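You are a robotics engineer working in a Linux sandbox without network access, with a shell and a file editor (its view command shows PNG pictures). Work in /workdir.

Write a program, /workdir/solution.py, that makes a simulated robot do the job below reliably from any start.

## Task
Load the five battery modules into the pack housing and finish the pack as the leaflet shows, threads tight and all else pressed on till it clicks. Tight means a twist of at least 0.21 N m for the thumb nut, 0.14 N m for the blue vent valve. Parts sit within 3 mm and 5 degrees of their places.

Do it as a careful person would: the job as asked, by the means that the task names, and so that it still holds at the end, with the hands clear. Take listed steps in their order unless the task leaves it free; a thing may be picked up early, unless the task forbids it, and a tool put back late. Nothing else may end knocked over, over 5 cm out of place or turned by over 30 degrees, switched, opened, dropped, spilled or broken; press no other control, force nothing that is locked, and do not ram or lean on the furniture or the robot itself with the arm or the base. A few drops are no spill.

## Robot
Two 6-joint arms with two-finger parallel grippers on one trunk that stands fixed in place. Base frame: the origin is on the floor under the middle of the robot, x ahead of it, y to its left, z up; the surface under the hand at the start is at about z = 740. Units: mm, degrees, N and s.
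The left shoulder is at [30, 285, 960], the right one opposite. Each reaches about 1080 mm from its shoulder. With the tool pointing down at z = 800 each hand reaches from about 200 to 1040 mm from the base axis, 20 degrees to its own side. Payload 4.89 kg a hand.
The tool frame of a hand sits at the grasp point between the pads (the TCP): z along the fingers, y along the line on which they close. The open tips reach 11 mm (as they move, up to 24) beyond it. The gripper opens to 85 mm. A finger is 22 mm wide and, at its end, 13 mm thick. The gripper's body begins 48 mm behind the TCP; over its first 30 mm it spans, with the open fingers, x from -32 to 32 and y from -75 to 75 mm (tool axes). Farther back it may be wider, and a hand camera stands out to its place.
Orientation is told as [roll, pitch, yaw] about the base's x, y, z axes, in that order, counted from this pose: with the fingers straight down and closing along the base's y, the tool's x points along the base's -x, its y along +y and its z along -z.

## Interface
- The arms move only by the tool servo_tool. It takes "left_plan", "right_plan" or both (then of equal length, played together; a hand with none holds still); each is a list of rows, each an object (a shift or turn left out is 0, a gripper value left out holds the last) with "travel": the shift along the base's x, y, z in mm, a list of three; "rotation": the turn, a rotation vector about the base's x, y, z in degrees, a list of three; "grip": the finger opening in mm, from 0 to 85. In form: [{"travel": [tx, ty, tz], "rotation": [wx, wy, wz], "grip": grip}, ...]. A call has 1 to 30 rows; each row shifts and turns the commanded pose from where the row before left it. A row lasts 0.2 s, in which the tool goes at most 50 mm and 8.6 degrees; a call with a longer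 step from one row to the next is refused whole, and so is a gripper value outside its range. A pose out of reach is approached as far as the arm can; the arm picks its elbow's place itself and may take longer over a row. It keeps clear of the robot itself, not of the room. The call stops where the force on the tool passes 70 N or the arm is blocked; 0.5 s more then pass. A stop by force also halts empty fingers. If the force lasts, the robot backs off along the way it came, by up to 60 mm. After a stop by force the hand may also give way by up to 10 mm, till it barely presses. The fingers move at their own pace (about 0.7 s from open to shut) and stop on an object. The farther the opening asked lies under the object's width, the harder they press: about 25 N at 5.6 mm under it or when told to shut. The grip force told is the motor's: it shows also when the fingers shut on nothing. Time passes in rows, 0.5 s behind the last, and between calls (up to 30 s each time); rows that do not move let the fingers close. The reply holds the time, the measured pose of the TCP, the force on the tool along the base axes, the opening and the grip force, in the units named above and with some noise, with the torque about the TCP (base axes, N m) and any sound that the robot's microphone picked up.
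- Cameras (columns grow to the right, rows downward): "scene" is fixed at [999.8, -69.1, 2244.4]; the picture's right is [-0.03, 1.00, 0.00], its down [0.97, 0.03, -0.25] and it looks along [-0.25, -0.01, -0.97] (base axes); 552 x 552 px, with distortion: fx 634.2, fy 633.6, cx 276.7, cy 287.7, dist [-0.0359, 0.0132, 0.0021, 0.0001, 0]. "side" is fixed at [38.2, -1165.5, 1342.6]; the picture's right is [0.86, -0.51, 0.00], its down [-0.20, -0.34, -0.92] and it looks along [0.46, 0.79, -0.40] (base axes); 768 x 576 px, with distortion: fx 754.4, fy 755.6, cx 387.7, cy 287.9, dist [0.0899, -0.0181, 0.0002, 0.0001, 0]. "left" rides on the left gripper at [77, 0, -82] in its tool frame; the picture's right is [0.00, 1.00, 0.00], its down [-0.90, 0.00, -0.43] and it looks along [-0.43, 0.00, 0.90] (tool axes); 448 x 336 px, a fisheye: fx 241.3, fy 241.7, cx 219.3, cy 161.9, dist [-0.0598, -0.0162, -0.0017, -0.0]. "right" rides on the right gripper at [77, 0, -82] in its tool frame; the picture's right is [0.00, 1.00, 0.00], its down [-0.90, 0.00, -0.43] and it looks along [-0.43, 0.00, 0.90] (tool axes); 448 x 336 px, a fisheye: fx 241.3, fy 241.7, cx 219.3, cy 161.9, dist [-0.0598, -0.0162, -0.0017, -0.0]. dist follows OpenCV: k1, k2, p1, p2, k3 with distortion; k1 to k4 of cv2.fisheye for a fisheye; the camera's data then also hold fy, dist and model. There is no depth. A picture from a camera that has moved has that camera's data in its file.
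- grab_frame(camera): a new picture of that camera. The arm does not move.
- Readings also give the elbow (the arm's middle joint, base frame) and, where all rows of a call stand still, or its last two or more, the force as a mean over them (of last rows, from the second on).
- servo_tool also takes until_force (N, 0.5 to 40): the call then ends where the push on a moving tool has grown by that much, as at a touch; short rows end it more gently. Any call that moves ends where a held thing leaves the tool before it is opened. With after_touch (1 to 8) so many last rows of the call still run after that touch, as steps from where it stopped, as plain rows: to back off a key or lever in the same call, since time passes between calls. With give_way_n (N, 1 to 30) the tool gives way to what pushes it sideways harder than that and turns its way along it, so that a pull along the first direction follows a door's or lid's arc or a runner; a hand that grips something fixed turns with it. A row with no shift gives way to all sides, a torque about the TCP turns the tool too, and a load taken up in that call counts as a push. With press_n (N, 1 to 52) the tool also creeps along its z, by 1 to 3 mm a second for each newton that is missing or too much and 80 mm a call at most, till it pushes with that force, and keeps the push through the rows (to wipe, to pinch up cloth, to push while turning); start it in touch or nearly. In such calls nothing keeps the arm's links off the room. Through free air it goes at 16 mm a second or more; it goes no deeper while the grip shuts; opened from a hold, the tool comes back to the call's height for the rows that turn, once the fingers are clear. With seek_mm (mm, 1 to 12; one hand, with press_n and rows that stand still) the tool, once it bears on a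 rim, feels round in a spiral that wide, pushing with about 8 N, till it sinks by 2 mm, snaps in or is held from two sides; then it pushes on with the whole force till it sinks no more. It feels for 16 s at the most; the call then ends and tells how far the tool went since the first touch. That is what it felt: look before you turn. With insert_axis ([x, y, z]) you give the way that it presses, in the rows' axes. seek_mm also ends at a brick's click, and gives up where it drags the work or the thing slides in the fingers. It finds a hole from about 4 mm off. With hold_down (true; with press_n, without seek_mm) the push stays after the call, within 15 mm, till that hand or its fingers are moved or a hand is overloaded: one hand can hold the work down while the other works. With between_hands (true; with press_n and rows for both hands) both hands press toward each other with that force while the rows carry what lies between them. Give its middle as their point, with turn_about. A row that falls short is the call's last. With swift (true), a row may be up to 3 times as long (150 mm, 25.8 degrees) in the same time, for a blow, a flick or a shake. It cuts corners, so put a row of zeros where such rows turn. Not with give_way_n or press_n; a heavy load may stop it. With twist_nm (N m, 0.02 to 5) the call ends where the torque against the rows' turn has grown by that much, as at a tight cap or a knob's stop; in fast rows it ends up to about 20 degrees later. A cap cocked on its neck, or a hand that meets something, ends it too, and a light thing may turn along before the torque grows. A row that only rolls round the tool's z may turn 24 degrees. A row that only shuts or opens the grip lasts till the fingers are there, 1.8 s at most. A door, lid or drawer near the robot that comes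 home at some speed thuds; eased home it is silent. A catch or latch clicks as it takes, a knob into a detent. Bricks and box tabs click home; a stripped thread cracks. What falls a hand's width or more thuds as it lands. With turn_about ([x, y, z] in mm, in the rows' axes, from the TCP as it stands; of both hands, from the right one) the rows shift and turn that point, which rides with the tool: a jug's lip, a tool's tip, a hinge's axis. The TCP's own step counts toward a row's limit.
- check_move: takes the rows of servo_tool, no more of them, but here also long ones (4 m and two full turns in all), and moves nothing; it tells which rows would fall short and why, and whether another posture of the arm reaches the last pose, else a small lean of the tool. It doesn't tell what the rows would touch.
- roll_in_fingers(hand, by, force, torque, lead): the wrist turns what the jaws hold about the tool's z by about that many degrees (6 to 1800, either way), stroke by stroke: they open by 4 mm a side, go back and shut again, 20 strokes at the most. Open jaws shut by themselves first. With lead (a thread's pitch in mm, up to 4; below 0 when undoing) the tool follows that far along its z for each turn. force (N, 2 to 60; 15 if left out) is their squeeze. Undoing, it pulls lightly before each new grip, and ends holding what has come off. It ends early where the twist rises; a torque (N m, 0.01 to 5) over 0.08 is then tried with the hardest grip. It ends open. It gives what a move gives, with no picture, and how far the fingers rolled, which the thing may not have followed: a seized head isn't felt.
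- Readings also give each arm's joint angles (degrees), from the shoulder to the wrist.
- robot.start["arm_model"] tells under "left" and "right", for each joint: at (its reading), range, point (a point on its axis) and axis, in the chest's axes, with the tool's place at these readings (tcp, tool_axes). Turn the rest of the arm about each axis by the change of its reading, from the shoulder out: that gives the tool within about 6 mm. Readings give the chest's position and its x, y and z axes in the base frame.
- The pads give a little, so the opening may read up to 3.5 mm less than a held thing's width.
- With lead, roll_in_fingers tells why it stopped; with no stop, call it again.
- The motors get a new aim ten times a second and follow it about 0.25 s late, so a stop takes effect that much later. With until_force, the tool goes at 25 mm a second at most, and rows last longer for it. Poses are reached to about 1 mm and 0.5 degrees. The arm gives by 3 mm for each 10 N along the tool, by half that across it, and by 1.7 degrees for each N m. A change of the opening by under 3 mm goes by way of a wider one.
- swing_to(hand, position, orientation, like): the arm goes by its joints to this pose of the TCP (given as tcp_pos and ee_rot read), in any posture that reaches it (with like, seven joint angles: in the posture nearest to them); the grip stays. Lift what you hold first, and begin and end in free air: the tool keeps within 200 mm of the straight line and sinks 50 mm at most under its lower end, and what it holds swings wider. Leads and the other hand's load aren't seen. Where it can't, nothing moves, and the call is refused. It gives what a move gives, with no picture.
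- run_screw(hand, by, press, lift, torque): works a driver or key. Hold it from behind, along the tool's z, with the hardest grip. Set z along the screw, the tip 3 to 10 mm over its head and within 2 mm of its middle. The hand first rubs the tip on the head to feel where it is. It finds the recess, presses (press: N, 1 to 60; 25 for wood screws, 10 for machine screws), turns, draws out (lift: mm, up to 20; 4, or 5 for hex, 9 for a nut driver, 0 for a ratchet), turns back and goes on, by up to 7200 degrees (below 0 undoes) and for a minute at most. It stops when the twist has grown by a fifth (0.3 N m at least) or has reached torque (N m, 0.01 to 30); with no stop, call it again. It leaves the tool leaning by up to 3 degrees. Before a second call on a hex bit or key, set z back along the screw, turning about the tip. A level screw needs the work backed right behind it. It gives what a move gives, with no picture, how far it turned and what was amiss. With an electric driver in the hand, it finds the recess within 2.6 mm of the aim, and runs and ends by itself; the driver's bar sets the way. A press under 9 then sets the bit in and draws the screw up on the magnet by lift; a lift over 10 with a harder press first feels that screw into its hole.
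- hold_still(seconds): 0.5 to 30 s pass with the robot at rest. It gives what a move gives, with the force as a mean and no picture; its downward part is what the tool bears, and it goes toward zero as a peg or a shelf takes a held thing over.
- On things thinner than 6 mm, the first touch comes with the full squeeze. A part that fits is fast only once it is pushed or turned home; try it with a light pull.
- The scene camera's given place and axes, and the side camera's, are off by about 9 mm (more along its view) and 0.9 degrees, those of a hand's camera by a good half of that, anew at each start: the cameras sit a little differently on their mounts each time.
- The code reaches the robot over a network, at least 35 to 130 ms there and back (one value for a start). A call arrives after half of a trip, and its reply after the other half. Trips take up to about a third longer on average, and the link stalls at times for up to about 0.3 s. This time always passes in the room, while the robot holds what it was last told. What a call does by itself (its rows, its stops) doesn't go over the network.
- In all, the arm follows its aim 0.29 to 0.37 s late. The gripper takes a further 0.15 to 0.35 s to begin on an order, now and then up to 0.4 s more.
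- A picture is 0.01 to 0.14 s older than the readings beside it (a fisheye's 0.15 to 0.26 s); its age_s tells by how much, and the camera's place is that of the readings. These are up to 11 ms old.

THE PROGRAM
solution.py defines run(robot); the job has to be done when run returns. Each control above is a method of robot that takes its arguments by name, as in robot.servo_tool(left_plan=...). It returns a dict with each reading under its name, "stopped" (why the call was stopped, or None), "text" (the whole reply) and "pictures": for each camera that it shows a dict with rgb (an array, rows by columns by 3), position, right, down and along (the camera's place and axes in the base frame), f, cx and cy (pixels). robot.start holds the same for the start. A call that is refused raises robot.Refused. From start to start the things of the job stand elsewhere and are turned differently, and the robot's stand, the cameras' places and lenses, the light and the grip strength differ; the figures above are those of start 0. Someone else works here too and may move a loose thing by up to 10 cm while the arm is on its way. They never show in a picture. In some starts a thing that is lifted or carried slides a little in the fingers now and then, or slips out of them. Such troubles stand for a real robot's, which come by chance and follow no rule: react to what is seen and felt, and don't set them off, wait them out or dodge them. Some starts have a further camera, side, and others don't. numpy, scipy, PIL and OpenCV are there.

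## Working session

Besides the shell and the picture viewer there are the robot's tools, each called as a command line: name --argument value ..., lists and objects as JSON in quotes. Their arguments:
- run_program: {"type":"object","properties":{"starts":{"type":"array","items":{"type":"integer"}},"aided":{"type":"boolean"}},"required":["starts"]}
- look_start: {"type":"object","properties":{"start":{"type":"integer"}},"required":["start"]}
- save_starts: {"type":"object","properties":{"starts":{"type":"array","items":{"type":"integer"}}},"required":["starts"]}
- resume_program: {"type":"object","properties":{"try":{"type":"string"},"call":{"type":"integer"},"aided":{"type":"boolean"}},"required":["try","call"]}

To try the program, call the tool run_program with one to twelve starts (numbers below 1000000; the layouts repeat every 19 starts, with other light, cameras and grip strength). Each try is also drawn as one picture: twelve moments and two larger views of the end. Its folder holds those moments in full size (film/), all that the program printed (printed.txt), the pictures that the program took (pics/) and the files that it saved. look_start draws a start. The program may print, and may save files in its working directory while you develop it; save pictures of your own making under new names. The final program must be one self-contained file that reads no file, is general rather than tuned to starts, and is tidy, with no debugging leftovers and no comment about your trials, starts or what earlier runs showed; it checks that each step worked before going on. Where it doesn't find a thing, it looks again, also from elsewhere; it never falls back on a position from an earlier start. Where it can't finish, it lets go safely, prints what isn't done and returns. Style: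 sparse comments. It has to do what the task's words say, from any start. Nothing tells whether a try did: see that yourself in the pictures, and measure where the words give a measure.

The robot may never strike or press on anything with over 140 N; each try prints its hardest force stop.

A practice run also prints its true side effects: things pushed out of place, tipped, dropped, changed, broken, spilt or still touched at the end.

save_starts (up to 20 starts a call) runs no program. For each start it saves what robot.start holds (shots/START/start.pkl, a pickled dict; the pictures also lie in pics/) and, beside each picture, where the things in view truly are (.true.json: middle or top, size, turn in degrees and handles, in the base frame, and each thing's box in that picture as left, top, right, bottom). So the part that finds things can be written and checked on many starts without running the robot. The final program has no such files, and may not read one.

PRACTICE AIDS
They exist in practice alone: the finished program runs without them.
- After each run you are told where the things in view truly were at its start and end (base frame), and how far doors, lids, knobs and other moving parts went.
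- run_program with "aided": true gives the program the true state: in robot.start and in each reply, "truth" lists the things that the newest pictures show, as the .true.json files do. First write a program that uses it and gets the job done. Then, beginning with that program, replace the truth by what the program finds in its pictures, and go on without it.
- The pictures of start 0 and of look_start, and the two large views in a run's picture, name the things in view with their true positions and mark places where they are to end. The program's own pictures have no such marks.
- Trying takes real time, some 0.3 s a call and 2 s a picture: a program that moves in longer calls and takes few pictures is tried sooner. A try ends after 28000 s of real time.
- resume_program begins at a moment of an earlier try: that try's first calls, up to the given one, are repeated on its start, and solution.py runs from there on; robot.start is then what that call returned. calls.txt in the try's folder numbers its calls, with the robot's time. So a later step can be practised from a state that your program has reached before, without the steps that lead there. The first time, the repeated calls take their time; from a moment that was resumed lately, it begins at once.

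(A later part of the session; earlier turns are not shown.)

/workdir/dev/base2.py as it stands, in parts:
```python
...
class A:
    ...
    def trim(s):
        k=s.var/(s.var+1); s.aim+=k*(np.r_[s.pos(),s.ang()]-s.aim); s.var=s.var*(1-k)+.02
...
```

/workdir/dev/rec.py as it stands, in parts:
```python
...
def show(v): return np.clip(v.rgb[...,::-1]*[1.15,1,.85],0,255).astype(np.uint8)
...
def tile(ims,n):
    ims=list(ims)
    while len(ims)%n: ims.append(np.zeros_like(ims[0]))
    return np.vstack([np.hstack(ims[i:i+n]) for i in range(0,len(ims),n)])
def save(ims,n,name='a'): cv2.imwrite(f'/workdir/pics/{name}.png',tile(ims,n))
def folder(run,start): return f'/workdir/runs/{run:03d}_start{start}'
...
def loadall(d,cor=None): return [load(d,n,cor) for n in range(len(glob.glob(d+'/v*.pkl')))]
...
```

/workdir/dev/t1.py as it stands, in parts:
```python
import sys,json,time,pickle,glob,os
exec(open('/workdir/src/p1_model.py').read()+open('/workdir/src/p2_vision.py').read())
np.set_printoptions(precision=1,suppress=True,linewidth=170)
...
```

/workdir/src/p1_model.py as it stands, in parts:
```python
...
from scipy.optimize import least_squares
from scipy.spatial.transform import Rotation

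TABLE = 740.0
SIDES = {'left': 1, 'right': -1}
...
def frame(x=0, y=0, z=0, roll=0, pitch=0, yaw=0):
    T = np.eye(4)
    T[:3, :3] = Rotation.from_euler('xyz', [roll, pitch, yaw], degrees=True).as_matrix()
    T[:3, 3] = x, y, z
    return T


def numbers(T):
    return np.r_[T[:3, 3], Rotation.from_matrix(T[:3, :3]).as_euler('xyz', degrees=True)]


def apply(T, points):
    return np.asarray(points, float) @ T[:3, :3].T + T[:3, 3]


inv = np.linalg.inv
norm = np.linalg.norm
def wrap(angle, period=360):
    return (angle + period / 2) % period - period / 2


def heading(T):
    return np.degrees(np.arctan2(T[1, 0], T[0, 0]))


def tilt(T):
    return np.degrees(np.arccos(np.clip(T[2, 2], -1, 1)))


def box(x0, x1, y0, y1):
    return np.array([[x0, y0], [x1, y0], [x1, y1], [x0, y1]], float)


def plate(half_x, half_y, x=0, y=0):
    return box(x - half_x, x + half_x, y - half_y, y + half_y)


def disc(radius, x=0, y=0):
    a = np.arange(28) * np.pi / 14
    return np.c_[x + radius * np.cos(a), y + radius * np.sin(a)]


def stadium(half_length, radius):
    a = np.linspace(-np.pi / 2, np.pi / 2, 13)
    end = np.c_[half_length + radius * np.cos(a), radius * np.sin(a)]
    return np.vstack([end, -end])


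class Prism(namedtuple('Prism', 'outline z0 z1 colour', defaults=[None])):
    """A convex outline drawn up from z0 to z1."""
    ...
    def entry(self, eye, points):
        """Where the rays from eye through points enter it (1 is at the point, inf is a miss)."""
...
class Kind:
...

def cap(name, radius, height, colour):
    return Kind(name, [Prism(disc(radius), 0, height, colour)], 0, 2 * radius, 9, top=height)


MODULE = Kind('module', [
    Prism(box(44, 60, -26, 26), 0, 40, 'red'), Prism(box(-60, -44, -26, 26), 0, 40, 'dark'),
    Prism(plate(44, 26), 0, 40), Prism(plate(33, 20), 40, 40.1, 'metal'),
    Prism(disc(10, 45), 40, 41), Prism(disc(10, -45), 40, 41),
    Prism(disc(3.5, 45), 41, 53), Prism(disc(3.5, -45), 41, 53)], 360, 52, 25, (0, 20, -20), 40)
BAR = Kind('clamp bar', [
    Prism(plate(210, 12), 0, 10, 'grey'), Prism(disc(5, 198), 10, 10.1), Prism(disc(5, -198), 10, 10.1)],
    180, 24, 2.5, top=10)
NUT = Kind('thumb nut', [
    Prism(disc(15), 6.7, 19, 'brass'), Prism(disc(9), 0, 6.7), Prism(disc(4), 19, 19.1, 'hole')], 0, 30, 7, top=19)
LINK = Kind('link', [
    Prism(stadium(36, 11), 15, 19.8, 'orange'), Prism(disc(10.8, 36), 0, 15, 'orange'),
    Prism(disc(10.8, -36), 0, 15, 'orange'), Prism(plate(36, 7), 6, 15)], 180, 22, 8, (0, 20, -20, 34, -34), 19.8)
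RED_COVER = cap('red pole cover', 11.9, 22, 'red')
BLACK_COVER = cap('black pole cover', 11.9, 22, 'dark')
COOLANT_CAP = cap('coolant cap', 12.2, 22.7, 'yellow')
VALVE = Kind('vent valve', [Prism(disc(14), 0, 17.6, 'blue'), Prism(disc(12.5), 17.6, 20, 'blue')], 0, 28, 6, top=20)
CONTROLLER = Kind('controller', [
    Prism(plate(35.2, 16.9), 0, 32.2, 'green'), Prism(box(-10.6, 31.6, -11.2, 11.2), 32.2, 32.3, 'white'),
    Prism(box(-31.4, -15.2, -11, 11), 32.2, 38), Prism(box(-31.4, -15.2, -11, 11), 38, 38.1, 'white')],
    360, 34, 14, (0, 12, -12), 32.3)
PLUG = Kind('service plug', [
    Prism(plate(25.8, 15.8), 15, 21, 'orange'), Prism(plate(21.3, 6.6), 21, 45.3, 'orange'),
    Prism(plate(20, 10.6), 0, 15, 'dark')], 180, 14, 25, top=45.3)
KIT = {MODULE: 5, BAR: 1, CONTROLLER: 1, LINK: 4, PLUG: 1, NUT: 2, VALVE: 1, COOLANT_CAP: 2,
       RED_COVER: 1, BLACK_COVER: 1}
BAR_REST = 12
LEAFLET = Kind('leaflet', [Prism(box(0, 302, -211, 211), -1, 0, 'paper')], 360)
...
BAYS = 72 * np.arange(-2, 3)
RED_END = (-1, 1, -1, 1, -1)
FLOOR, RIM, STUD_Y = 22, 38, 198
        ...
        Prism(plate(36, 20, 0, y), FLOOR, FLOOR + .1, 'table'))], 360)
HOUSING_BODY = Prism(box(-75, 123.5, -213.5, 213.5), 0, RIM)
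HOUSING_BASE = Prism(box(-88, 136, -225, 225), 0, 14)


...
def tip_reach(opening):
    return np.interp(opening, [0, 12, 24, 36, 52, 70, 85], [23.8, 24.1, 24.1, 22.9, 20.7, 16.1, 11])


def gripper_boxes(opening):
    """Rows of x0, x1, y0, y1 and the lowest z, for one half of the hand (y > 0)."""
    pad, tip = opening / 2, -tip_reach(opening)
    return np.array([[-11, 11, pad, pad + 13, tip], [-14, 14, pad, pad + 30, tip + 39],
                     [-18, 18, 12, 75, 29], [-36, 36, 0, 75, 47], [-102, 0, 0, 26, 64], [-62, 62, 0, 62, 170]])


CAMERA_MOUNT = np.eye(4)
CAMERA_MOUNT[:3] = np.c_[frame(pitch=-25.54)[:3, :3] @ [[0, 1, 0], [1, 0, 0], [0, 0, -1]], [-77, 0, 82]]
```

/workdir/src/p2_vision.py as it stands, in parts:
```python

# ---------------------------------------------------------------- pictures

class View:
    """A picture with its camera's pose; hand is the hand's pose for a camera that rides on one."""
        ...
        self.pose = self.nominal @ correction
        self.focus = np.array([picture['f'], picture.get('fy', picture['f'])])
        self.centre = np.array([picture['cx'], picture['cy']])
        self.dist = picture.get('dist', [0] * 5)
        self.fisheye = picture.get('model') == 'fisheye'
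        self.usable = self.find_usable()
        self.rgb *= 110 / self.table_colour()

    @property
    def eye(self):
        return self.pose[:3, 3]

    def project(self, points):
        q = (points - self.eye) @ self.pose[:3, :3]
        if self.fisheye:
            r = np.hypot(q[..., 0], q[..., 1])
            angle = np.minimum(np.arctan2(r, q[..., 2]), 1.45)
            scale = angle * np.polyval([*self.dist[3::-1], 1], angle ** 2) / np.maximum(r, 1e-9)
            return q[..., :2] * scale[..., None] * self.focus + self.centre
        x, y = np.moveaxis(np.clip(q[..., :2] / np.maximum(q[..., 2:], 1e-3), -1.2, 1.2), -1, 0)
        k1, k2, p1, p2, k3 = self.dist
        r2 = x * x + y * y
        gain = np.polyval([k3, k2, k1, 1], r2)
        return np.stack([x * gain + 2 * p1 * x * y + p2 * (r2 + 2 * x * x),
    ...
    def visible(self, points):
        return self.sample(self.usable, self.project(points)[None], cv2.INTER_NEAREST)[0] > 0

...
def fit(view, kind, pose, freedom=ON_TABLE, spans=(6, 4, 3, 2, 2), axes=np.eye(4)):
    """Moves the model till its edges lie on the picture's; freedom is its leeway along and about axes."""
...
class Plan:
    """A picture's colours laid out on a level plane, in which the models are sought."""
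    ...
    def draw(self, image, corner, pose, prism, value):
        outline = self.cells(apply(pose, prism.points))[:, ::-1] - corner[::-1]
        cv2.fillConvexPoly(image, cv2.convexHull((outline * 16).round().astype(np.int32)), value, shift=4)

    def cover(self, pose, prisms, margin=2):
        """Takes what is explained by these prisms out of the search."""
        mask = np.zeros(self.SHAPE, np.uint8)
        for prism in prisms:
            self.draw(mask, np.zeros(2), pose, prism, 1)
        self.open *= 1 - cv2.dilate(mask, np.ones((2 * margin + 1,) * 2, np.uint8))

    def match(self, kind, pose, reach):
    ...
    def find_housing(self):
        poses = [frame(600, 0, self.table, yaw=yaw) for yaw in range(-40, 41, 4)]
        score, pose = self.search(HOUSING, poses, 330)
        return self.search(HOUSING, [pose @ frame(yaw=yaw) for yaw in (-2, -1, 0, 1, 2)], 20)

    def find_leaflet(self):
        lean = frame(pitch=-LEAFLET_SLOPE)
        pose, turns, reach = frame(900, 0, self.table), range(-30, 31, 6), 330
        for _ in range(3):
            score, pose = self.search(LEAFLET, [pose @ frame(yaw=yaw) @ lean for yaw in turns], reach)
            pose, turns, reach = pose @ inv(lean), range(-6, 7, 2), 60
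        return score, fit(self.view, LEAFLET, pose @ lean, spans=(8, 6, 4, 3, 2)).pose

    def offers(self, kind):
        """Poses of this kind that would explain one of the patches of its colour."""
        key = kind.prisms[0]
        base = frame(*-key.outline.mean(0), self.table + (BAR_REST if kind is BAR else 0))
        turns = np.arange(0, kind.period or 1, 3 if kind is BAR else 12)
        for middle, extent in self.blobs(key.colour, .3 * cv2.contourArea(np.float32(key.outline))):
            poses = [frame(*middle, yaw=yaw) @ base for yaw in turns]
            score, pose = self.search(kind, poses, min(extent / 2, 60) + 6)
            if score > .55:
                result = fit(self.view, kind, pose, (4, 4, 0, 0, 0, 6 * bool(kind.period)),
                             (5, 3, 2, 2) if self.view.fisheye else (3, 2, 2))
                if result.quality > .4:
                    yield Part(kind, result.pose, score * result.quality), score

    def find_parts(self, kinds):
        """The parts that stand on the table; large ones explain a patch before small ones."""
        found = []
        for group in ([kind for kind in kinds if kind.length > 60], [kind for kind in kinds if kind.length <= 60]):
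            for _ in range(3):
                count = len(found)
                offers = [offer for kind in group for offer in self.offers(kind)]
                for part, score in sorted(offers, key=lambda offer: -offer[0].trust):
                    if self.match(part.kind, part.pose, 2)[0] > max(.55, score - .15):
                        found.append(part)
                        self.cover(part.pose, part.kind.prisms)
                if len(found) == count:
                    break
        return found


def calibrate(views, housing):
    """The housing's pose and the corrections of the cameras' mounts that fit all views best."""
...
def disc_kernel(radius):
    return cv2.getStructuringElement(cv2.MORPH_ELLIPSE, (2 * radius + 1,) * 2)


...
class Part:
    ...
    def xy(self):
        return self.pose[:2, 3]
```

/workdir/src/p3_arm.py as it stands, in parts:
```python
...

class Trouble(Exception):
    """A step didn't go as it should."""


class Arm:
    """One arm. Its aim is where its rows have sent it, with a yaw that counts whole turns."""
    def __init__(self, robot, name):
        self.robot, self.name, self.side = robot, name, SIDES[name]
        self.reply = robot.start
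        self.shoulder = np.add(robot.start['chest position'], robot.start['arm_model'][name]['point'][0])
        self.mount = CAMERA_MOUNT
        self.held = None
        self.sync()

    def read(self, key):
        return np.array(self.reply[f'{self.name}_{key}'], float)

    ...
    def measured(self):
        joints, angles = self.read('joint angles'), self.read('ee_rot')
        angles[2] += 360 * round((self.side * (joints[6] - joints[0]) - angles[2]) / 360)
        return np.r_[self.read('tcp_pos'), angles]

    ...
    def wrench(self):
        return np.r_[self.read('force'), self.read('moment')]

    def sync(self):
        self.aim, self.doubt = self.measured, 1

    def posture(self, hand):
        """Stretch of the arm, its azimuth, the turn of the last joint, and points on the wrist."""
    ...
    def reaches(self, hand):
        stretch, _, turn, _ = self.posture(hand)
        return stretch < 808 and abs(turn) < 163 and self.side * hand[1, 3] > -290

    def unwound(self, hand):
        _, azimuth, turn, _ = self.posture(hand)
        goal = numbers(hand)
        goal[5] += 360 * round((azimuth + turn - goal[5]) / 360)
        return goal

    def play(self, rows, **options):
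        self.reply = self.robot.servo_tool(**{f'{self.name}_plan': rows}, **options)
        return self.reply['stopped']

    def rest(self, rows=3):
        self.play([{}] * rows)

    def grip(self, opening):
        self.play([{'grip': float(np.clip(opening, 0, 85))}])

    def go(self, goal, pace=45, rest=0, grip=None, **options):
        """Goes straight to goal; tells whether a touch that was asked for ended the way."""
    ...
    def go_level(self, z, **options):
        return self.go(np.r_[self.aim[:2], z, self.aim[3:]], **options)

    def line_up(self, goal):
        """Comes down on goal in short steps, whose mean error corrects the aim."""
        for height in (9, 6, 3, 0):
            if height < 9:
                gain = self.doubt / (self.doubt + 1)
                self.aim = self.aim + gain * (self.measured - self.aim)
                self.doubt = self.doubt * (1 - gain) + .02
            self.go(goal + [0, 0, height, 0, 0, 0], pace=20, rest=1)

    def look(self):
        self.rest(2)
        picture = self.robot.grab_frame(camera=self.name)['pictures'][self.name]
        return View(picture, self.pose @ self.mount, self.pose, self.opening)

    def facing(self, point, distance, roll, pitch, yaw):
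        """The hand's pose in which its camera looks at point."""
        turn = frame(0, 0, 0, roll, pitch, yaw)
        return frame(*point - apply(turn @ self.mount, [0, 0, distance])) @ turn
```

```bash
cd /workdir; python - <<'EOF'
s=open('src/p1_model.py').read()
s=s.replace('''def cap(name, radius, height, colour):
    return Kind(name, [Prism(disc(radius), 0, height, colour)], 0, 2 * radius, 9, top=height)
''','''def cap(name, radius, height, colour, tips=9):
    prisms = [Prism(disc(radius), 0, height - 2, colour), Prism(disc(radius - 1.2), height - 2, height, colour)]
    return Kind(name, prisms, 0, 2 * radius, tips, top=height)
''')
s=s.replace("cap('red pole cover', 11.9, 22, 'red')","cap('red pole cover', 11.9, 22.2, 'red')").replace("cap('black pole cover', 11.9, 22, 'dark')","cap('black pole cover', 11.9, 22.2, 'dark')").replace("12.2, 22.7, 'yellow'","12.3, 22.8, 'yellow'")
s=s.replace("VALVE = Kind('vent valve', [Prism(disc(14), 0, 17.6, 'blue'), Prism(disc(12.5), 17.6, 20, 'blue')], 0, 28, 6, top=20)","VALVE = cap('vent valve', 13.9, 20, 'blue', 6)")
s=s.replace("Prism(stadium(36, 11), 15, 19.8, 'orange'), Prism(disc(10.8, 36), 0, 15, 'orange'),\n    Prism(disc(10.8, -36), 0, 15, 'orange'), Prism(plate(36, 7), 6, 15)]","Prism(stadium(36, 10.9), 16, 19.8, 'orange'), Prism(disc(10.8, 36), 0, 16, 'orange'),\n    Prism(disc(10.8, -36), 0, 16, 'orange')]")
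s=s.replace("from scipy.spatial.transform","from scipy.spatial import cKDTree\nfrom scipy.spatial.transform")
s=s.replace('''HOUSING_BODY = Prism(box(-75, 123.5, -213.5, 213.5), 0, RIM)
HOUSING_BASE = Prism(box(-88, 136, -225, 225), 0, 14)
''','''HOUSING_SOLID = Kind('housing', [
    Prism(box(-75, 123.5, -213.5, 213.5), 0, RIM), Prism(box(-88, 136, -225, 225), 0, 14),
    *[Prism(disc(r, 0, s * STUD_Y), RIM, z) for s in (-1, 1) for r, z in ((4, 89), (9, 60))],
    *[Prism(disc(7, 99, y), RIM, 60) for y in (-182, -125, -50)]])

# A step's part ends with its underside at x, y, z in the housing's frame and first meets its seat at the
# height entry. drag is the force that it may meet on the way in, press the push that it gets on its top.
Step = namedtuple('Step', 'kind x y z yaw entry drag press twist thread', defaults=[5.5, 22, 0, 0])
JOB = [
    *[Step(MODULE, 0, y, FLOOR, 90 - 90 * red, RIM, 1.5, 6) for y, red in zip(BAYS, RED_END)],
    Step(BAR, 0, 0, 62, 90, 89, 1.5, 6),
    *[Step(NUT, 0, y, 72, 0, 89, press=4, twist=.21, thread=7.6) for y in (-STUD_Y, STUD_Y)],
    *[Step(LINK, x, y, 62.7, 90, 75) for x, y in ((-45, -108), (45, -36), (-45, 36), (45, 108))],
    Step(RED_COVER, -45, 144, 62.5, 0, 75), Step(BLACK_COVER, 45, -144, 62.5, 0, 75),
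    *[Step(COOLANT_CAP, 99, y, 42, 0, 57.5) for y in (-182, -125)],
    Step(VALVE, 99, -50, 53.7, 0, 63, press=4, twist=.14, thread=4),
    Step(CONTROLLER, 99, 135, 38, 90, 45), Step(PLUG, 99, 35, 39, 90, 52)]
THREAD_PITCH = 1.25
''')
s=s.replace('''KIT = {MODULE: 5, BAR: 1, CONTROLLER: 1, LINK: 4, PLUG: 1, NUT: 2, VALVE: 1, COOLANT_CAP: 2,
       RED_COVER: 1, BLACK_COVER: 1}
''','')
s=s.replace('''CAMERA_MOUNT = np.eye(4)''','''def clearance(hand, opening, points):
    """The least gap between the points and the gripper, or the space above it."""
    x, y, z = apply(inv(hand), points).T[:, :, None]
    x0, x1, y0, y1, low = gripper_boxes(opening).T
    return np.maximum.reduce([x0 - x, x - x1, y0 - abs(y), abs(y) - y1, low - z]).min(initial=99)


def lowest_point(hand, opening):
    corners = [(x, 0, low) for x0, x1, _, _, low in gripper_boxes(opening) for x in (x0, x1)]
    return apply(hand, corners)[:, 2].min()


CAMERA_MOUNT = np.eye(4)''')
open('src/p1_model.py','w').write(s)

s=open('src/p2_vision.py').read()
s=s.replace('''    def cover(self, pose, prisms, margin=2):
        """Takes what is explained by these prisms out of the search."""
        mask = np.zeros(self.SHAPE, np.uint8)
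        for prism in prisms:
            self.draw(mask, np.zeros(2), pose, prism, 1)
        self.open *= 1 - cv2.dilate(mask, np.ones((2 * margin + 1,) * 2, np.uint8))
''','''    def shadow(self, part):
        mask = np.zeros(self.SHAPE, np.uint8)
        for prism in part.kind.prisms:
            self.draw(mask, np.zeros(2), part.pose, prism, 1)
        return mask

    def cover(self, part):
        """Takes what this part explains out of the search."""
        self.open *= 1 - cv2.dilate(self.shadow(part), np.ones((5, 5), np.uint8))

    def shares(self, part):
        """How much of the part's place is open to view, and how much of it shows bare table."""
        place = self.shadow(part) > 0
        if not place.any():
            return 0, 0
        return self.open[place].mean(), (self.open * self.maps['table'])[place].mean()
''')
s=s.replace("self.cover(part.pose, part.kind.prisms)","self.cover(part)")
s=s.replace('''        return self.pose[:2, 3]
''','''        return self.pose[:2, 3]

    @property
    def points(self):
        return apply(self.pose, self.kind.points)
''')
s=s.replace("if score > .55:","if score > .6:").replace("> max(.55, score - .15)","> max(.58, score - .15)")
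open('src/p2_vision.py','w').write(s)

s=open('src/p3_arm.py').read()
s=s.replace("        self.mount = CAMERA_MOUNT\n","        self.correction = np.eye(4)\n")
s=s.replace("View(picture, self.pose @ self.mount, self.pose, self.opening)","View(self.name, picture, self.correction, self.pose, self.opening)").replace("turn @ self.mount","turn @ CAMERA_MOUNT")
s=s.replace('''    def line_up(self, goal):
        """Comes down on goal in short steps, whose mean error corrects the aim."""
        for height in (9, 6, 3, 0):
            if height < 9:
                gain = self.doubt / (self.doubt + 1)
                self.aim = self.aim + gain * (self.measured - self.aim)
                self.doubt = self.doubt * (1 - gain) + .02
            self.go(goal + [0, 0, height, 0, 0, 0], pace=20, rest=1)
''','''    def trim(self):
        """Corrects the aim by a share of the error at rest in free air."""
        gain = self.doubt / (self.doubt + 1)
        self.aim = self.aim + gain * (self.measured - self.aim)
        self.doubt = self.doubt * (1 - gain) + .02

    def line_up(self, goal):
        for height in (12, 9, 6, 3):
            self.go(goal + height * UP, pace=20, rest=2 if height == 12 else 1)
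            self.trim()
        self.go(goal, rest=4)

    def twirl(self, angle, sink=0, rest=0, **options):
        """Turns about the upright axis; tells whether a twist that was asked for ended the turn."""
        count = int(np.ceil(abs(angle) / 20))
        rows = [{'rotation': [0, 0, float(angle / count)], 'travel': [0, 0, float(-sink / count)]}] * count
        if self.play(rows + [{}] * rest, **options):
            self.sync()
            if 'torque grew' not in self.reply['text']:
                raise Trouble(self.reply['stopped'])
            return True
        self.aim = self.aim + [0, 0, -sink, 0, 0, angle]
        return False
''')
s=s.replace('''class Trouble(Exception):''','''UP = np.array([0, 0, 1, 0, 0, 0.])


class Trouble(Exception):''')
s=s.replace('''    def sync(self):''','''    @property
    def turn(self):
        return self.posture(self.pose)[2]

    def grips(self, kind):
        return abs(self.opening - kind.width) < 3.5 and self.read('grasp_force') > 5

    def sync(self):''')
open('src/p3_arm.py','w').write(s)
EOF
cat > src/p4_job.py <<'EOF'


# ---------------------------------------------------------------- the bench

Grasp = namedtuple('Grasp', 'cost arm part hand direct')
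SPARE = 9            # opening beyond a part's width
HEADROOM = 100       # over the table, on the way


@dataclass
class Load:
    """A part in the fingers: its pose in the hand's frame, as it is and as the camera showed it."""
    kind: Kind
    pose: np.ndarray
    origin: np.ndarray
    seen: Fit = None


class Bench:
    """What is known of the table, and how the hands move over it."""

    def __init__(self, robot):
        self.robot = robot
        self.arms = [Arm(robot, name) for name in SIDES]
        self.scene_correction = np.eye(4)
        self.todo, self.fitted, self.loose = list(JOB), [], []
        self.table, self.housing, self.leaflet = TABLE, None, None
        self.leaflet_points, self.spots = np.full((1, 3), 1e4), None

    def scene(self):
        return View('scene', self.robot.grab_frame(camera='scene')['pictures']['scene'], self.scene_correction)

    def park(self, arm):
        home = frame(290, 540 * arm.side, self.table + 320)
        if norm(arm.aim[:3] - home[:3, 3]) > 10:
            self.travel(arm, home)

    def clear_view(self):
        for arm in self.arms:
            self.park(arm)
        self.arms[0].rest(2)
        return self.scene()

    def get_bearings(self):
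        """Finds the housing and the leaflet, and calibrates the cameras on the housing."""
        for _ in range(3):
            scene = self.clear_view()
            score, guess = Plan(scene).find_housing()
            if score < .3:
                continue
            self.locate_leaflet(scene, guess)
            views = [scene]
            for arm in self.arms:
                for y, distance, roll, pitch, yaw in ((60, 250, 0, 0, 70), (0, 230, 0, 25, 0), (40, 250, 0, -15, 0),
                                                      (0, 240, -22, 10, 0), (-40, 220, 0, 0, -10),
                                                      (0, 230, 0, 0, -100), (60, 240, 0, 0, -170)):
                    hand = arm.facing(apply(guess, [24, y * arm.side, 30]), distance,
                                      roll * arm.side, pitch, yaw * arm.side)
                    if arm.reaches(hand):
                        self.visit(arm, hand, 85)
                        views.append(arm.look())
            housing, corrections, qualities = calibrate(views, guess)
            if all(sum(view.camera == arm.name and quality > .6 for view, quality in zip(views, qualities)) >= 4
                   for arm in self.arms):
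                self.table, self.housing = housing[2, 3], housing
                self.scene_correction = corrections['scene']
                for arm in self.arms:
                    arm.correction = corrections[arm.name]
                self.locate_leaflet(scene, housing)
                self.refresh(scene)
                return
        raise Trouble("the housing wasn't found")

    def locate_leaflet(self, scene, housing):
        plan = Plan(scene, self.table)
        plan.cover(Part(HOUSING_SOLID, housing))
        score, pose = plan.find_leaflet()
        if score < .3:
            raise Trouble("the leaflet wasn't found")
        self.leaflet = Part(LEAFLET, pose)
        self.leaflet_points = apply(pose, np.mgrid[0:302:21j, -214:214:30j, 4:5].reshape(3, -1).T)
        inner = cv2.erode(plan.tabletop, disc_kernel(40))[::10, ::10]
        self.spots = np.argwhere(inner) * 10 * Plan.CELL + Plan.CORNER

    def refresh(self, view):
        """Brings the list of loose parts up to date with a picture and returns those measured in it."""
        plan = Plan(view, self.table)
        for part in [Part(HOUSING_SOLID, self.housing), self.leaflet, *self.fitted]:
            plan.cover(part)
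        kept, shown = [], []
        for part in self.loose:
            open_, bare = plan.shares(part)
            if open_ > (.75 if part.kind is BAR else .6) and view.visible(part.points).mean() > .9:
                shown.append(part)
            elif open_ < .15 or bare < .5 * open_:
                kept.append(part)
        for part in kept:
            plan.cover(part)
        found = plan.find_parts(list(dict.fromkeys(step.kind for step in self.todo)))
        for part in shown:
            if np.subtract(*plan.shares(part)) > .4:
                kept.append(Part(part.kind, part.pose, .9 * part.trust))
        self.loose = kept + found
        return found

    def search(self, kind):
        """Looks for a part from above, then with the hands from close by."""
        def known():
            return any(part.kind is kind and part.trust > .3 for part in self.loose)

        if not known():
            self.refresh(self.clear_view())
        for arm in self.arms:
            for x, y in ((520, 330), (520, 560), (780, 540), (780, 330), (760, 110), (450, 110)):
                hand = frame(x, self.housing[1, 3] + y * arm.side, self.table + 210)
                if not known() and arm.reaches(hand) and self.room(arm, hand, 85, self.leaflet_points) > 20:
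                    self.visit(arm, hand, 85)
                    self.refresh(arm.look())
        if not known():
            raise Trouble(f"no {kind.name} was found")

    def obstacles(self, but=None):
        parts = [Part(HOUSING_SOLID, self.housing), *self.fitted, *self.loose]
        return np.vstack([self.leaflet_points] + [part.points for part in parts if part is not but])

    def room(self, arm, hand, opening, points):
        wrist = norm(points[:, None] - arm.posture(hand)[3], axis=2).min(initial=999) - 70
        return min(wrist, clearance(hand, opening, points))

    def aloft(self, arm, hand, load=None):
        """The pose over hand at which all that it carries passes over everything."""
        lowest = lowest_point(hand, 0)
        if load:
            lowest = min(lowest, apply(hand @ load.pose, load.kind.points)[:, 2].min())
        return frame(z=max(0, self.table + HEADROOM - lowest)) @ hand

    def travel(self, arm, hand, grip=None):
        """Goes up, over to the place above hand, and round the leaflet where that is in the way."""
        leaflet = cKDTree(self.leaflet_points)

        def room(at):
            pose = frame(*at)
            gap = self.room(arm, pose, 85, self.leaflet_points)
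            if arm.held:
                gap = min(gap, leaflet.query(apply(pose @ arm.held.pose, arm.held.kind.points[::3]))[0].min())
            return gap if arm.posture(pose)[0] < 813 else -99

        def back(at):
            return np.r_[min(at[0] - 60, self.leaflet_points[:, 0].min() - 170), at[1:]]

        start = np.r_[self.aloft(arm, frame(*arm.aim), arm.held)[:3, 3], arm.aim[3:]]
        end = arm.unwound(self.aloft(arm, hand, arm.held))
        least = min(20, room(start) - 2, room(end) - 2)
        for way in ([start, end], [start, back(start), end], [start, back(end), end],
                    [start, back(start), back(end), end]):
            if all(room(at) > least for a, b in zip(way, way[1:]) for at in np.linspace(a, b, 25)):
                break
        else:
            raise Trouble('there is no clear way')
        if start[2] > arm.aim[2] + 1:
            arm.go(start, pace=25 if arm.held else 45)
        for at in way[1:]:
            arm.go(at, grip=grip)

    def visit(self, arm, hand, grip=None):
        for other in self.arms:
            if other is not arm:
                self.park(other)
        self.travel(arm, hand, grip)

    def seat(self, step):
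        return self.housing @ frame(step.x, step.y, step.z, yaw=step.yaw)

    def placing(self, arm, step, load):
        """The best pose of the hand with the load in its seat, or None."""
        seat, options = self.seat(step), []
        points = self.obstacles()
        points = points[norm(points[:, :2] - seat[:2, 3], axis=1) < 200]
        for yaw in np.arange(0, 360, step.kind.period or 30):
            hand = seat @ frame(yaw=yaw) @ inv(load.pose)
            if arm.reaches(hand) and arm.reaches(self.aloft(arm, hand, load)):
                room = clearance(hand, step.kind.width + 6, points)
                turn = abs(arm.unwound(hand)[5] - arm.aim[5]) if arm.held else 0
                swing = abs(wrap(heading(seat) + yaw - heading(load.origin)))
                if room > 1.5 and (step.kind is not BAR or swing < 90):
                    options.append((2 * max(0, 8 - room) + turn / 90, hand))
        return min(options, key=lambda option: option[0])[1] if options else None

    def grasps(self, step, part):
        kind, points = part.kind, self.obstacles(but=part)
        points = points[norm(points[:, :2] - part.xy, axis=1) < 330]
        for arm in self.arms:
            for lean in (0, 15, -15, 25, -25, 35, -35, 45, -45):
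                around = np.vstack([points - [0, 0, down] for down in ((0, 15, 30) if lean else (0,))])
                direct = {}
                for shift in kind.shifts:
                    for yaw in range(0, 360, 180 if kind.period else 15):
                        hold = frame(shift, 0, kind.tips + 6 + abs(lean) / 12, 0, lean, yaw) @ frame(
                            z=tip_reach(kind.width) - 6)
                        hand = part.pose @ hold
                        load = Load(kind, inv(hold), part.pose)
                        if not (arm.reaches(hand) and arm.reaches(self.aloft(arm, hand, load))):
                            continue
                        room = self.room(arm, hand, kind.width + SPARE, around)
                        if room < 0 or lowest_point(hand, kind.width) < self.table + 2:
                            continue
                        key = shift, yaw * bool(kind.period)
                        if key not in direct:
                            direct[key] = not lean and self.placing(arm, step, load) is not None
                        way = arm.unwound(hand) - arm.aim
                        there = norm(way[:2]) < 12 and norm(way[3:]) < 8
                        cost = (3 * max(0, 8 - room) + abs(shift) / 8 + abs(lean) / 3 + 30 * (not direct[key])
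                                + norm(way[:2]) / 200 + abs(way[5]) / 90 - 6 * there + 60 * max(0, .55 - part.trust))
                        yield Grasp(cost, arm, part, hand, direct[key])
                if any(direct.values()):
                    break

    def best_grasp(self, step):
        self.search(step.kind)
        grasps = [grasp for part in self.loose if part.kind is step.kind and part.trust > .3
                  for grasp in self.grasps(step, part)]
        if not grasps:
            self.loose = [part for part in self.loose if part.kind is not step.kind]
            raise Trouble(f"there is no way to grip the {step.kind.name}")
        return min(grasps, key=lambda grasp: grasp.cost)

    def free_spot(self, arm, step):
        """The pose of the hand that sets its load down where a hand can take it straight to its seat."""
        load, seat, points = arm.held, self.seat(step), self.obstacles()
        if load.kind is BAR:
            return load.origin @ inv(load.pose)
        placers = [other for other in self.arms if other.reaches(frame(*seat[:2, 3], self.table + 150))]
        flat = cKDTree(points[:, :2])
        spots = self.spots[flat.query(self.spots)[0] > load.kind.width / 2 + 25]
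        local = apply(inv(self.housing), np.c_[spots, np.zeros(len(spots))])
        spots = spots[(abs(local[:, 0] - 24) > 112) | (abs(local[:, 1]) > 225)]
        behind = apply(inv(self.leaflet.pose), np.c_[spots, np.full(len(spots), self.table)])
        spots = spots[(behind[:, 2] > 0) | (abs(behind[:, 1]) > 260)]
        for spot in sorted(spots, key=lambda xy: norm(xy - arm.aim[:2]) + norm(xy - seat[:2, 3])):
            above = frame(*spot, self.table + 170)
            for yaw in sorted(range(0, 360, 30), key=lambda yaw: abs(wrap(yaw))):
                part = Part(load.kind, frame(*spot, self.table, yaw=heading(arm.pose @ load.pose) + yaw))
                hand = part.pose @ inv(load.pose)
                if (any(other.reaches(above) for other in placers)
                        and arm.reaches(hand) and arm.reaches(self.aloft(arm, hand, load))
                        and flat.query(part.points[:, :2])[0].min() > 25
                        and self.room(arm, hand, load.kind.width + SPARE, points) > 8):
                    return hand
        raise Trouble('there is no free spot')


# ---------------------------------------------------------------- the work

class Assembler(Bench):

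    def see_load(self, arm, guess):
        """The load's pose in the hand's frame as its camera shows it."""
        view = arm.look()
        found = fit(view, arm.held.kind, view.hand @ guess, (3, .5, 1.5, .3, 3, .3), (8, 5, 3, 2, 2), view.hand)
        pose = inv(view.hand) @ found.pose
        points = arm.held.kind.points[view.visible(apply(found.pose, arm.held.kind.points))]
        moved = norm(view.project(apply(found.pose, points)) - view.project(apply(view.hand @ guess, points)), axis=1)
        return found._replace(pose=pose), moved.mean() if len(moved) else np.inf

    def approach(self, step):
        """Brings a hand over a part and returns the grasp that its last look confirms."""
        grasp = self.best_grasp(step)
        for _ in range(6):
            arm, over = grasp.arm, frame(z=self.table + 112 - lowest_point(grasp.hand, 85)) @ grasp.hand
            if step.kind is BAR:
                over = arm.facing(grasp.part.pose[:3, 3], 250, 0, 0, wrap(heading(grasp.part.pose) + 90, 180))
            self.visit(arm, over if step.kind is BAR else grasp.hand, 85)
            found = self.refresh(arm.look())
            arm.trim()
            planned, grasp = grasp, self.best_grasp(step)
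            change = arm.unwound(grasp.hand) - arm.unwound(planned.hand)
            if grasp.arm is arm and norm(change[:2]) < 25 and norm(change[3:]) < 20:
                if grasp.part in found:
                    return grasp
                grasp.part.trust *= .7
                grasp = self.best_grasp(step)
        raise Trouble(f"the {step.kind.name} wasn't seen from close by")

    def pick(self, step):
        """Takes up a part; returns the arm and whether it can go straight to the seat."""
        _, arm, part, hand, direct = self.approach(step)
        kind, goal = part.kind, arm.unwound(hand)
        self.travel(arm, hand)
        arm.grip(kind.width + SPARE)
        if arm.go(goal, pace=5, rest=1, until_force=5):
            arm.go_level(arm.aim[2] + 30)
            raise Trouble(f'the fingers met something over the {kind.name}')
        arm.grip(kind.width - 12)
        arm.rest(2)
        load = arm.held = Load(kind, inv(arm.pose) @ part.pose, part.pose)
        load.pose = frame(y=-load.pose[1, 3]) @ load.pose
        if kind.period:
            load.pose = frame(yaw=-wrap(heading(load.pose), 180)) @ load.pose
        load.seen, moved = self.see_load(arm, load.pose)
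        log('GRIP', kind.name, numbers(load.pose), 'seen', numbers(load.seen.pose) - numbers(load.pose), load.seen.quality, moved)
        if not arm.grips(kind) or moved > 6 or load.seen.quality < .3:
            arm.held = None
            arm.grip(max(arm.opening, kind.width) + SPARE)
            raise Trouble(f"the {kind.name} wasn't where it had been seen")
        self.loose.remove(part)
        return arm, direct

    def check_load(self, arm):
        load = arm.held
        seen, moved = self.see_load(arm, load.seen.pose)
        log('LOAD', load.kind.name, numbers(seen.pose) - numbers(load.seen.pose), seen.quality, load.seen.quality, moved)
        if not arm.grips(load.kind):
            raise Trouble(f'the {load.kind.name} slipped out')
        if moved > 2.5 or seen.quality < .5 * load.seen.quality:
            raise Trouble(f'the {load.kind.name} slid in the fingers')

    def let_go(self, arm, spare=6):
        arm.go_level(arm.measured[2])
        arm.grip(arm.opening + spare)
        arm.held = None

    def set_down(self, arm, step):
        load, hand = arm.held, self.free_spot(arm, step)
        self.visit(arm, hand)
        goal = arm.unwound(hand)
        arm.go(goal + 30 * UP, pace=20, rest=1)
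        arm.go(goal - 8 * UP, pace=2.5, until_force=6 if load.kind in (MODULE, BAR) else 4)
        self.let_go(arm, SPARE + 4)
        self.loose.append(Part(load.kind, hand @ load.pose, .6))

    def enter(self, arm, step, goal):
        """Feels the part into its seat, a little to one side or the other where it catches."""
        over, along = goal + (step.entry - step.z) * UP, np.r_[frame(*goal)[:2, 0], 0, 0, 0, 0]
        arm.line_up(over + 3 * UP)
        free = arm.wrench
        for offset in (0, 0, -.9, .9, -1.8, 1.8, -3, 3):
            if arm.aim[2] < over[2]:
                arm.go_level(over[2] + 3)
                arm.go(over + offset * along + 2.5 * UP, rest=1)
            arm.go(over + offset * along - 3.5 * UP, pace=1.5, rest=4)
            change = arm.wrench - free
            log('PROBE', step.kind.name, offset, arm.measured - over, change)
            if change[2] < step.drag and norm(change[3:5]) < .06 * step.drag:
                return
        raise Trouble(f"the {step.kind.name} doesn't go into its seat")

    def lower(self, arm, step, goal):
        level = goal[2] + step.thread
        for _ in range(3):
            arm.go_level(level - (1 if step.thread else 2.5), pace=2.5, rest=2, until_force=2 * step.drag + 3)
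            log('LOWER', step.kind.name, arm.measured[2] - level)
            if arm.measured[2] < level + 2.5:
                return
        if arm.measured[2] > level + 6:
            raise Trouble(f'the {step.kind.name} sticks on its way in')

    def screw(self, arm, step, goal):
        """Runs the part down its thread stroke by stroke, then tightens it by the twist at the wrist."""
        axis = np.r_[self.seat(step)[:2, 3], 0, 0, 0, 0]
        snug, twists, zero = False, [], 0
        for move in range(70):
            if move == 0 or arm.turn < -140 or len(twists) > 24:
                arm.grip(step.kind.width + 8)
                arm.go(axis + arm.aim * [0, 0, 1, 0, 0, 1])
                arm.twirl(158 - arm.turn + 1e-3, rest=3)
                zero, twists = arm.wrench[5], []
                arm.grip(step.kind.width - 12)
                if not arm.grips(step.kind):
                    raise Trouble(f'the {step.kind.name} left its thread')
            if not snug:
                angle = arm.turn + 158
                sink = np.clip(arm.aim[2] - goal[2] + .5, 0, THREAD_PITCH * angle / 360)
                snug = arm.twirl(-angle, sink, twist_nm=.09)
                continue
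            arm.twirl(-3, rest=4)
            twists.append(arm.wrench[5] - zero)
            stalled = len(twists) > 4 and max(twists[-3:]) < max(twists[:-3]) + .01
            if twists[-1] > 1.5 * step.twist or stalled and max(twists) > 1.15 * step.twist:
                log('TIGHT', step.kind.name, np.array(twists), arm.measured[2] - goal[2])
                return
            snug = not (stalled and max(twists) < .07)
        raise Trouble(f"the {step.kind.name} doesn't get tight")

    def press(self, arm, step):
        """Presses on the part's top with the shut fingers; returns how far it stands over its place."""
        top = np.r_[apply(self.seat(step), [0, 0, step.kind.top + tip_reach(0)]), 0, 0, arm.aim[5]]
        arm.go_level(top[2] + 22, pace=15)
        arm.grip(0)
        arm.go(top + 12 * UP, pace=10)
        for force in (step.press, 1.8 * step.press):
            arm.go(top - (2 + force / 2.2) * UP, pace=2.5, rest=2, until_force=force)
            height = arm.measured[2] - top[2]
            log('PRESS', step.kind.name, height, arm.wrench[2])
            if height < 1.3:
                break
        arm.go_level(top[2] + 22, pace=15)
        return height

    def install(self, step):
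        for _ in range(3):
            arm, direct = self.pick(step)
            hand = self.placing(arm, step, arm.held) if direct else None
            if hand is not None:
                break
            self.set_down(arm, step)
        else:
            raise Trouble(f"the {step.kind.name} can't be brought to its seat")
        goal = arm.unwound(hand)
        self.visit(arm, hand)
        self.check_load(arm)
        self.enter(arm, step, goal)
        self.lower(arm, step, goal)
        if step.thread:
            self.screw(arm, step, goal)
        load, held_at = arm.held, arm.measured
        self.let_go(arm)
        height = self.press(arm, step)
        if height > 1.8:
            arm.grip(step.kind.width + SPARE)
            arm.go(held_at + 22 * UP)
            arm.go(held_at, pace=4, until_force=5)
            arm.grip(step.kind.width - 12)
            arm.held = load
        if abs(height) > 1.8:
            raise Trouble(f"the {step.kind.name} doesn't sit in its place")

    def recover(self, step):
        """Empties the hands safely."""
        for arm in self.arms:
            arm.rest(2)
            if arm.held and arm.grips(arm.held.kind):
                self.set_down(arm, step)
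            arm.held = None

    def work(self):
        self.get_bearings()
        while self.todo:
            step = self.todo[0]
            for _ in range(8):
                try:
                    self.recover(step) if any(arm.held for arm in self.arms) else None
                    self.install(step)
                    break
                except Trouble as trouble:
                    print(f'Trying again: {trouble}.')
                    log('TROUBLE', trouble)
            else:
                raise Trouble(f'the {step.kind.name} failed too often')
            self.fitted.append(Part(step.kind, self.seat(step)))
            self.todo.pop(0)


def run(robot):
    assembler = Assembler(robot)
    try:
        assembler.work()
    except (Trouble, robot.Refused) as trouble:
        print(f'Giving up: {trouble}.')
        assembler.recover(assembler.todo[0])
    for arm in assembler.arms:
        assembler.park(arm)
    print('Not done: ' + ', '.join(step.kind.name for step in assembler.todo) if assembler.todo else 'The pack is done.')
EOF
cat > build.sh <<'EOF'
#!/bin/sh
cd /workdir; cat src/p[0-9]*.py src/dev_tail.py > solution.py; python -m pyflakes solution.py 2>/dev/null; python -c "import ast;ast.parse(open('solution.py').read())"; wc -l solution.py
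EOF
chmod +x build.sh; ./build.sh
cd dev; cat >> rec.py <<'EOF'
def log(*a): pass
KIT={s.kind:sum(t.kind is s.kind for t in JOB) for s in JOB}
class Fake:
    def __init__(s,n): s.start=pickle.load(open(f'/workdir/shots/{n%19}/start.pkl','rb'))
EOF
cat > t9.py <<'EOF'
from rec import *
for st in map(int,sys.argv[1:]):
    d=folder(14,st); H,cor=pickle.load(open(d+'/cal.pkl','rb')); v=load(d,0,cor)
    A=Assembler(Fake(st)); A.table,A.housing=H[2,3],H; A.locate_leaflet(v,H); A.refresh(v); out=[]; t=time.time()
    A.search=lambda k:None
    print(st,{k.name:n for k,c in KIT.items() if (n:=sum(q.kind is k for q in A.loose)-c)},'mintrust',round(min(q.trust for q in A.loose),2),end=' ')
    for step in JOB:
        try:
            g=A.best_grasp(step); room=A.room(g.arm,g.hand,step.kind.width+SPARE,A.obstacles(g.part)); A.loose.remove(g.part); x=''
            if not g.direct:
                g.arm.held=Load(step.kind,inv(g.hand)@g.part.pose,g.part.pose); h=A.free_spot(g.arm,step); x=f' RELAY{tilt(g.hand):.0f}{g.part.xy.round()}->{h[:2,3].round()}'
                p=Part(step.kind,h@g.arm.held.pose); g.arm.held=None; A.loose.append(p); g2=min(A.grasps(step,p),key=lambda g:g.cost); A.loose.remove(p); x+=str(g2.direct)
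            if room<5 or x: out.append(f'{step.kind.name[:5]}:{room:.0f}{x}')
        except Trouble as e: out.append(f'!!{e}')
        A.fitted.append(Part(step.kind,A.seat(step)))
    print(round(time.time()-t),'s',out)
EOF
(python t9.py 1 2 3 5 6 7 > /tmp/a.txt 2>&1 & python t9.py 8 9 10 11 12 17 > /tmp/b.txt 2>&1; wait); cat /tmp/a.txt /tmp/b.txt | tr -s ' '
```

```text
1264 solution.py
1 {} mintrust 0.73 8 s []
2 {} mintrust 0.57 8 s []
3 {'clamp bar': 2, 'thumb nut': -2, 'coolant cap': 2} mintrust 0.31 10 s ['!!there is no way to grip the thumb nut', '!!there is no way to grip the thumb nut']
5 {} mintrust 0.56 14 s ['coola:5 RELAY45[487. 246.]->[776. 71.]True']
6 {} mintrust 0.39 7 s ['!!there is no way to grip the module']
7 {} mintrust 0.43 7 s ['vent :99 RELAY15[ 981. -359.]->[ 608. -264.]True']
8 {} mintrust 0.6 16 s ['thumb:13 RELAY0[863. 99.]->[610. 200.]True', 'thumb:11 RELAY25[1032. -265.]->[ 583. -360.]True', '!!there is no way to grip the link', 'coola:57 RELAY0[883. 157.]->[610. 200.]True', 'coola:47 RELAY0[870. 326.]->[610. 200.]True']
9 {'thumb nut': -1, 'coolant cap': 1} mintrust 0.55 13 s ['modul:4', '!!there is no way to grip the thumb nut', '!!there is no way to grip the link']
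10 {} mintrust 0.53 8 s ['coola:2']
11 {'black pole cover': 1} mintrust 0.31 6 s []
12 {'thumb nut': -1, 'coolant cap': 1} mintrust 0.6 10 s ['!!there is no way to grip the thumb nut', '!!there is no way to grip the link']
17 {} mintrust 0.61 10 s ['thumb:26 RELAY15[964. 370.]->[586. 402.]True']
```

```bash
cd /workdir/dev; cat > t10.py <<'EOF'
from rec import *
ims=[]
def draw(A,c,hand=None,w=0):
    im=np.full((420,420,3),255,np.uint8); P=A.obstacles(); P=P[np.argsort(P[:,2])]
    f=lambda p:(int(210+(p[1]-c[1])*1.4),int(210+(p[0]-c[0])*1.4))
    for p in P: cv2.circle(im,f(p),1,tuple(int(x) for x in cv2.applyColorMap(np.uint8([[np.clip((p[2]-740)*3,0,255)]]),cv2.COLORMAP_TURBO)[0,0]),-1)
    return im
for st,c in ((6,(520,-340)),(6,(440,330)),(9,(433,-203)),(10,(456,216)),(5,(487,246)),(8,(978,-519)),(12,(1022,-191))):
    d=folder(14,st); H,cor=pickle.load(open(d+'/cal.pkl','rb')); v=load(d,0,cor)
    A=Assembler(Fake(st)); A.table,A.housing=H[2,3],H; A.locate_leaflet(v,H); A.refresh(v); ims.append(draw(A,c))
    q=min(A.loose,key=lambda q:norm(q.xy-c)); print(st,q.kind.name,numbers(q.pose),[(round(q.trust,2),q.xy.round().tolist()) for q in A.loose if q.kind is MODULE and st==6])
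    if st in (9,12):
        p=Plan(v,H[2,3]); p.cover(Part(HOUSING_SOLID,H)); p.cover(A.leaflet)
        for k in (NUT,COOLANT_CAP): print('  ',k.name,[(o.xy.round().tolist(),round(float(sc),2),round(o.trust/sc,2)) for o,sc in p.offers(k)])
    if st==9: z=[cv2.resize(show(v)[int(u[1])-10:int(u[1])+11,int(u[0])-10:int(u[0])+11],(210,210),interpolation=0) for u in v.project(np.array([[*q.xy,755] for q in A.loose if q.kind in(NUT,COOLANT_CAP)]))]
save(ims+[tile(z,2)],4)
EOF
python t10.py
```

```text
6 module [ 533.77 -299.17  740.45    0.      0.    -11.69] [(0.77, [460.0, 415.0]), (0.72, [598.0, 359.0]), (0.56, [534.0, -299.0]), (0.54, [512.0, -387.0]), (0.39, [437.0, 275.0])]
6 module [436.62 274.96 740.45   0.     0.    -1.98] [(0.77, [460.0, 415.0]), (0.72, [598.0, 359.0]), (0.56, [534.0, -299.0]), (0.54, [512.0, -387.0]), (0.39, [437.0, 275.0])]
9 link [ 432.87 -203.02  740.14    0.      0.    100.47] []
   thumb nut [([752.0, 269.0], 0.85, 0.76), ([779.0, -38.0], 0.83, 0.83), ([801.0, 199.0], 0.61, 0.41)]
   coolant cap [([754.0, 270.0], 0.88, 0.8), ([776.0, 19.0], 0.89, 0.96), ([781.0, -38.0], 0.82, 0.73), ([801.0, 201.0], 0.9, 0.98)]
10 coolant cap [456.59 216.01 740.3    0.     0.     0.  ] []
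5 coolant cap [486.73 245.87 740.15   0.     0.     0.  ] []
8 link [ 977.96 -519.54  740.4     0.      0.     74.95] []
12 link [1022.1  -191.12  740.33    0.      0.    126.96] []
   thumb nut [([865.0, 98.0], 0.84, 0.79), ([881.0, -26.0], 0.76, 0.76)]
   coolant cap [([867.0, 97.0], 0.84, 0.74), ([873.0, 305.0], 0.9, 1.0), ([883.0, -27.0], 0.82, 0.73), ([948.0, 391.0], 0.89, 1.0)]
```

View /workdir/pics/a.png

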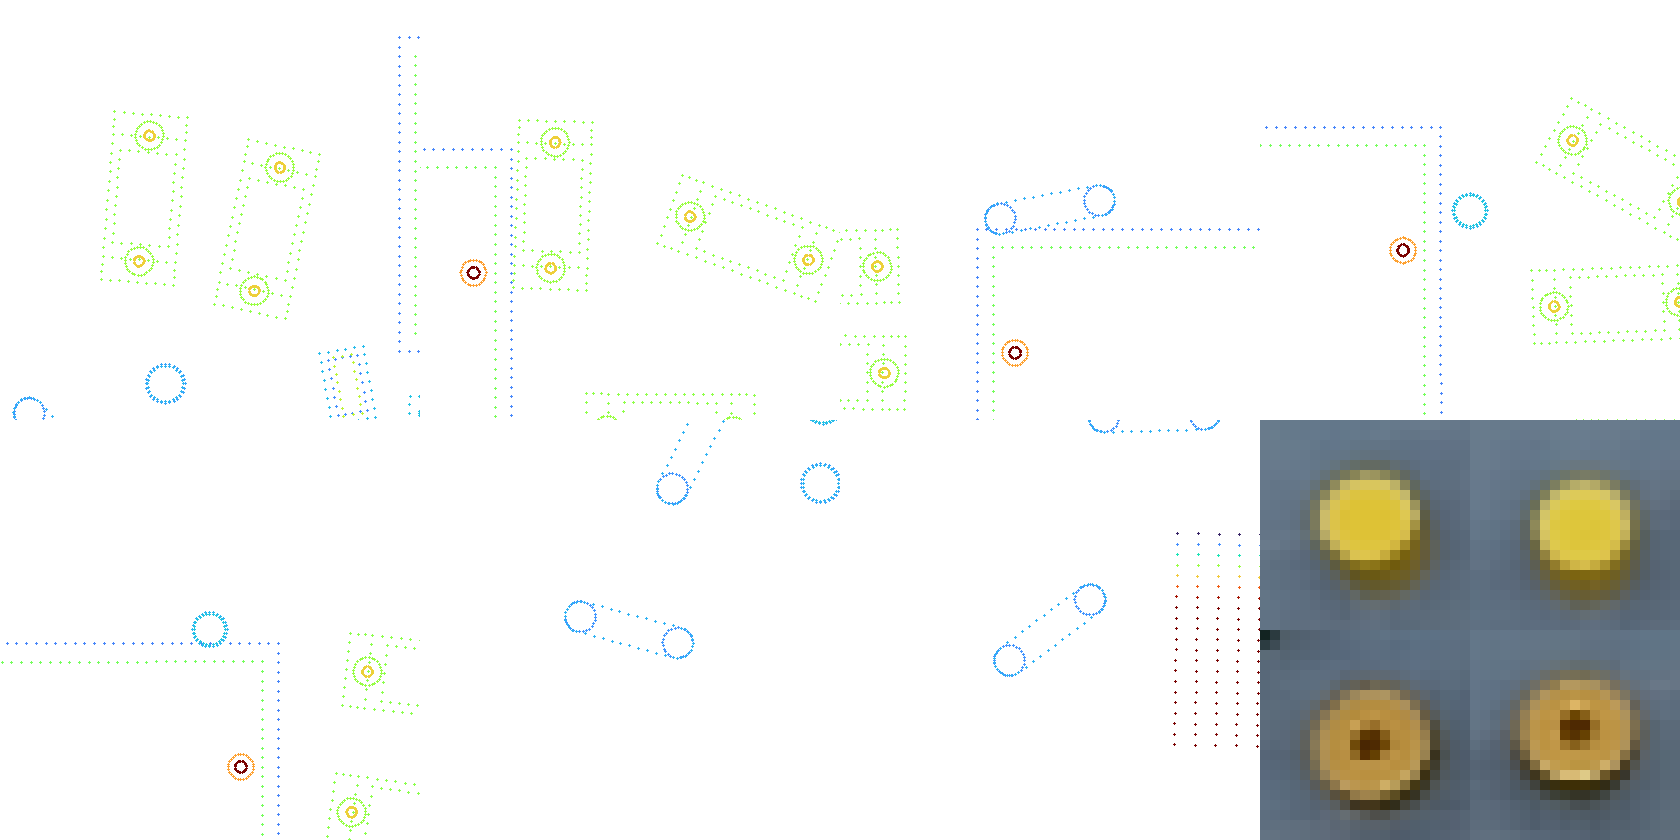

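```bash
cd /workdir/dev; python - <<'EOF'
from rec import *
ims=[]
def one(st,n,c,r=60,s=3.7):
    d=folder(14,st); H,cor=pickle.load(open(d+'/cal.pkl','rb')); V=[v for v in loadall(d,cor)[1:] if v.visible(apply(H,[c]))[0]]
    V.sort(key=lambda v:norm(v.eye-apply(H,c))); v=V[n]
    u=v.project(apply(H,[c]))[0]; M=np.array([[s,0,(r-u[0])*s],[0,s,(r-u[1])*s]])
    im=cv2.warpAffine(np.clip(show(v)*1.3,0,255).astype(np.uint8),M,(int(2*r*s),)*2,flags=cv2.INTER_CUBIC)
    for P,col in ((Prism(box(-75,123.5,-213.5,213.5),22,38).points,(0,255,0)),(Prism(box(-80,129,-219,219),0,22).points,(255,0,255))):
        for q in v.project(apply(H,P)): cv2.circle(im,tuple(((M@[*q,1])*16).astype(int)),16,col,-1,16,4)
    cv2.putText(im,str(apply(inv(H),v.eye).round()),(5,20),0,.6,(0,255,255),2)
    ims.append(im)
for n in (0,2): one(9,n,[-80,-180,15])
one(5,0,[-80,190,15]); one(5,2,[-80,190,15])
one(6,0,[-60,225,15]); one(6,1,[-60,225,15]); one(10,0,[120,215,15]); one(10,1,[120,215,15])
save(ims,4)
EOF
```

```text
(no output)
```

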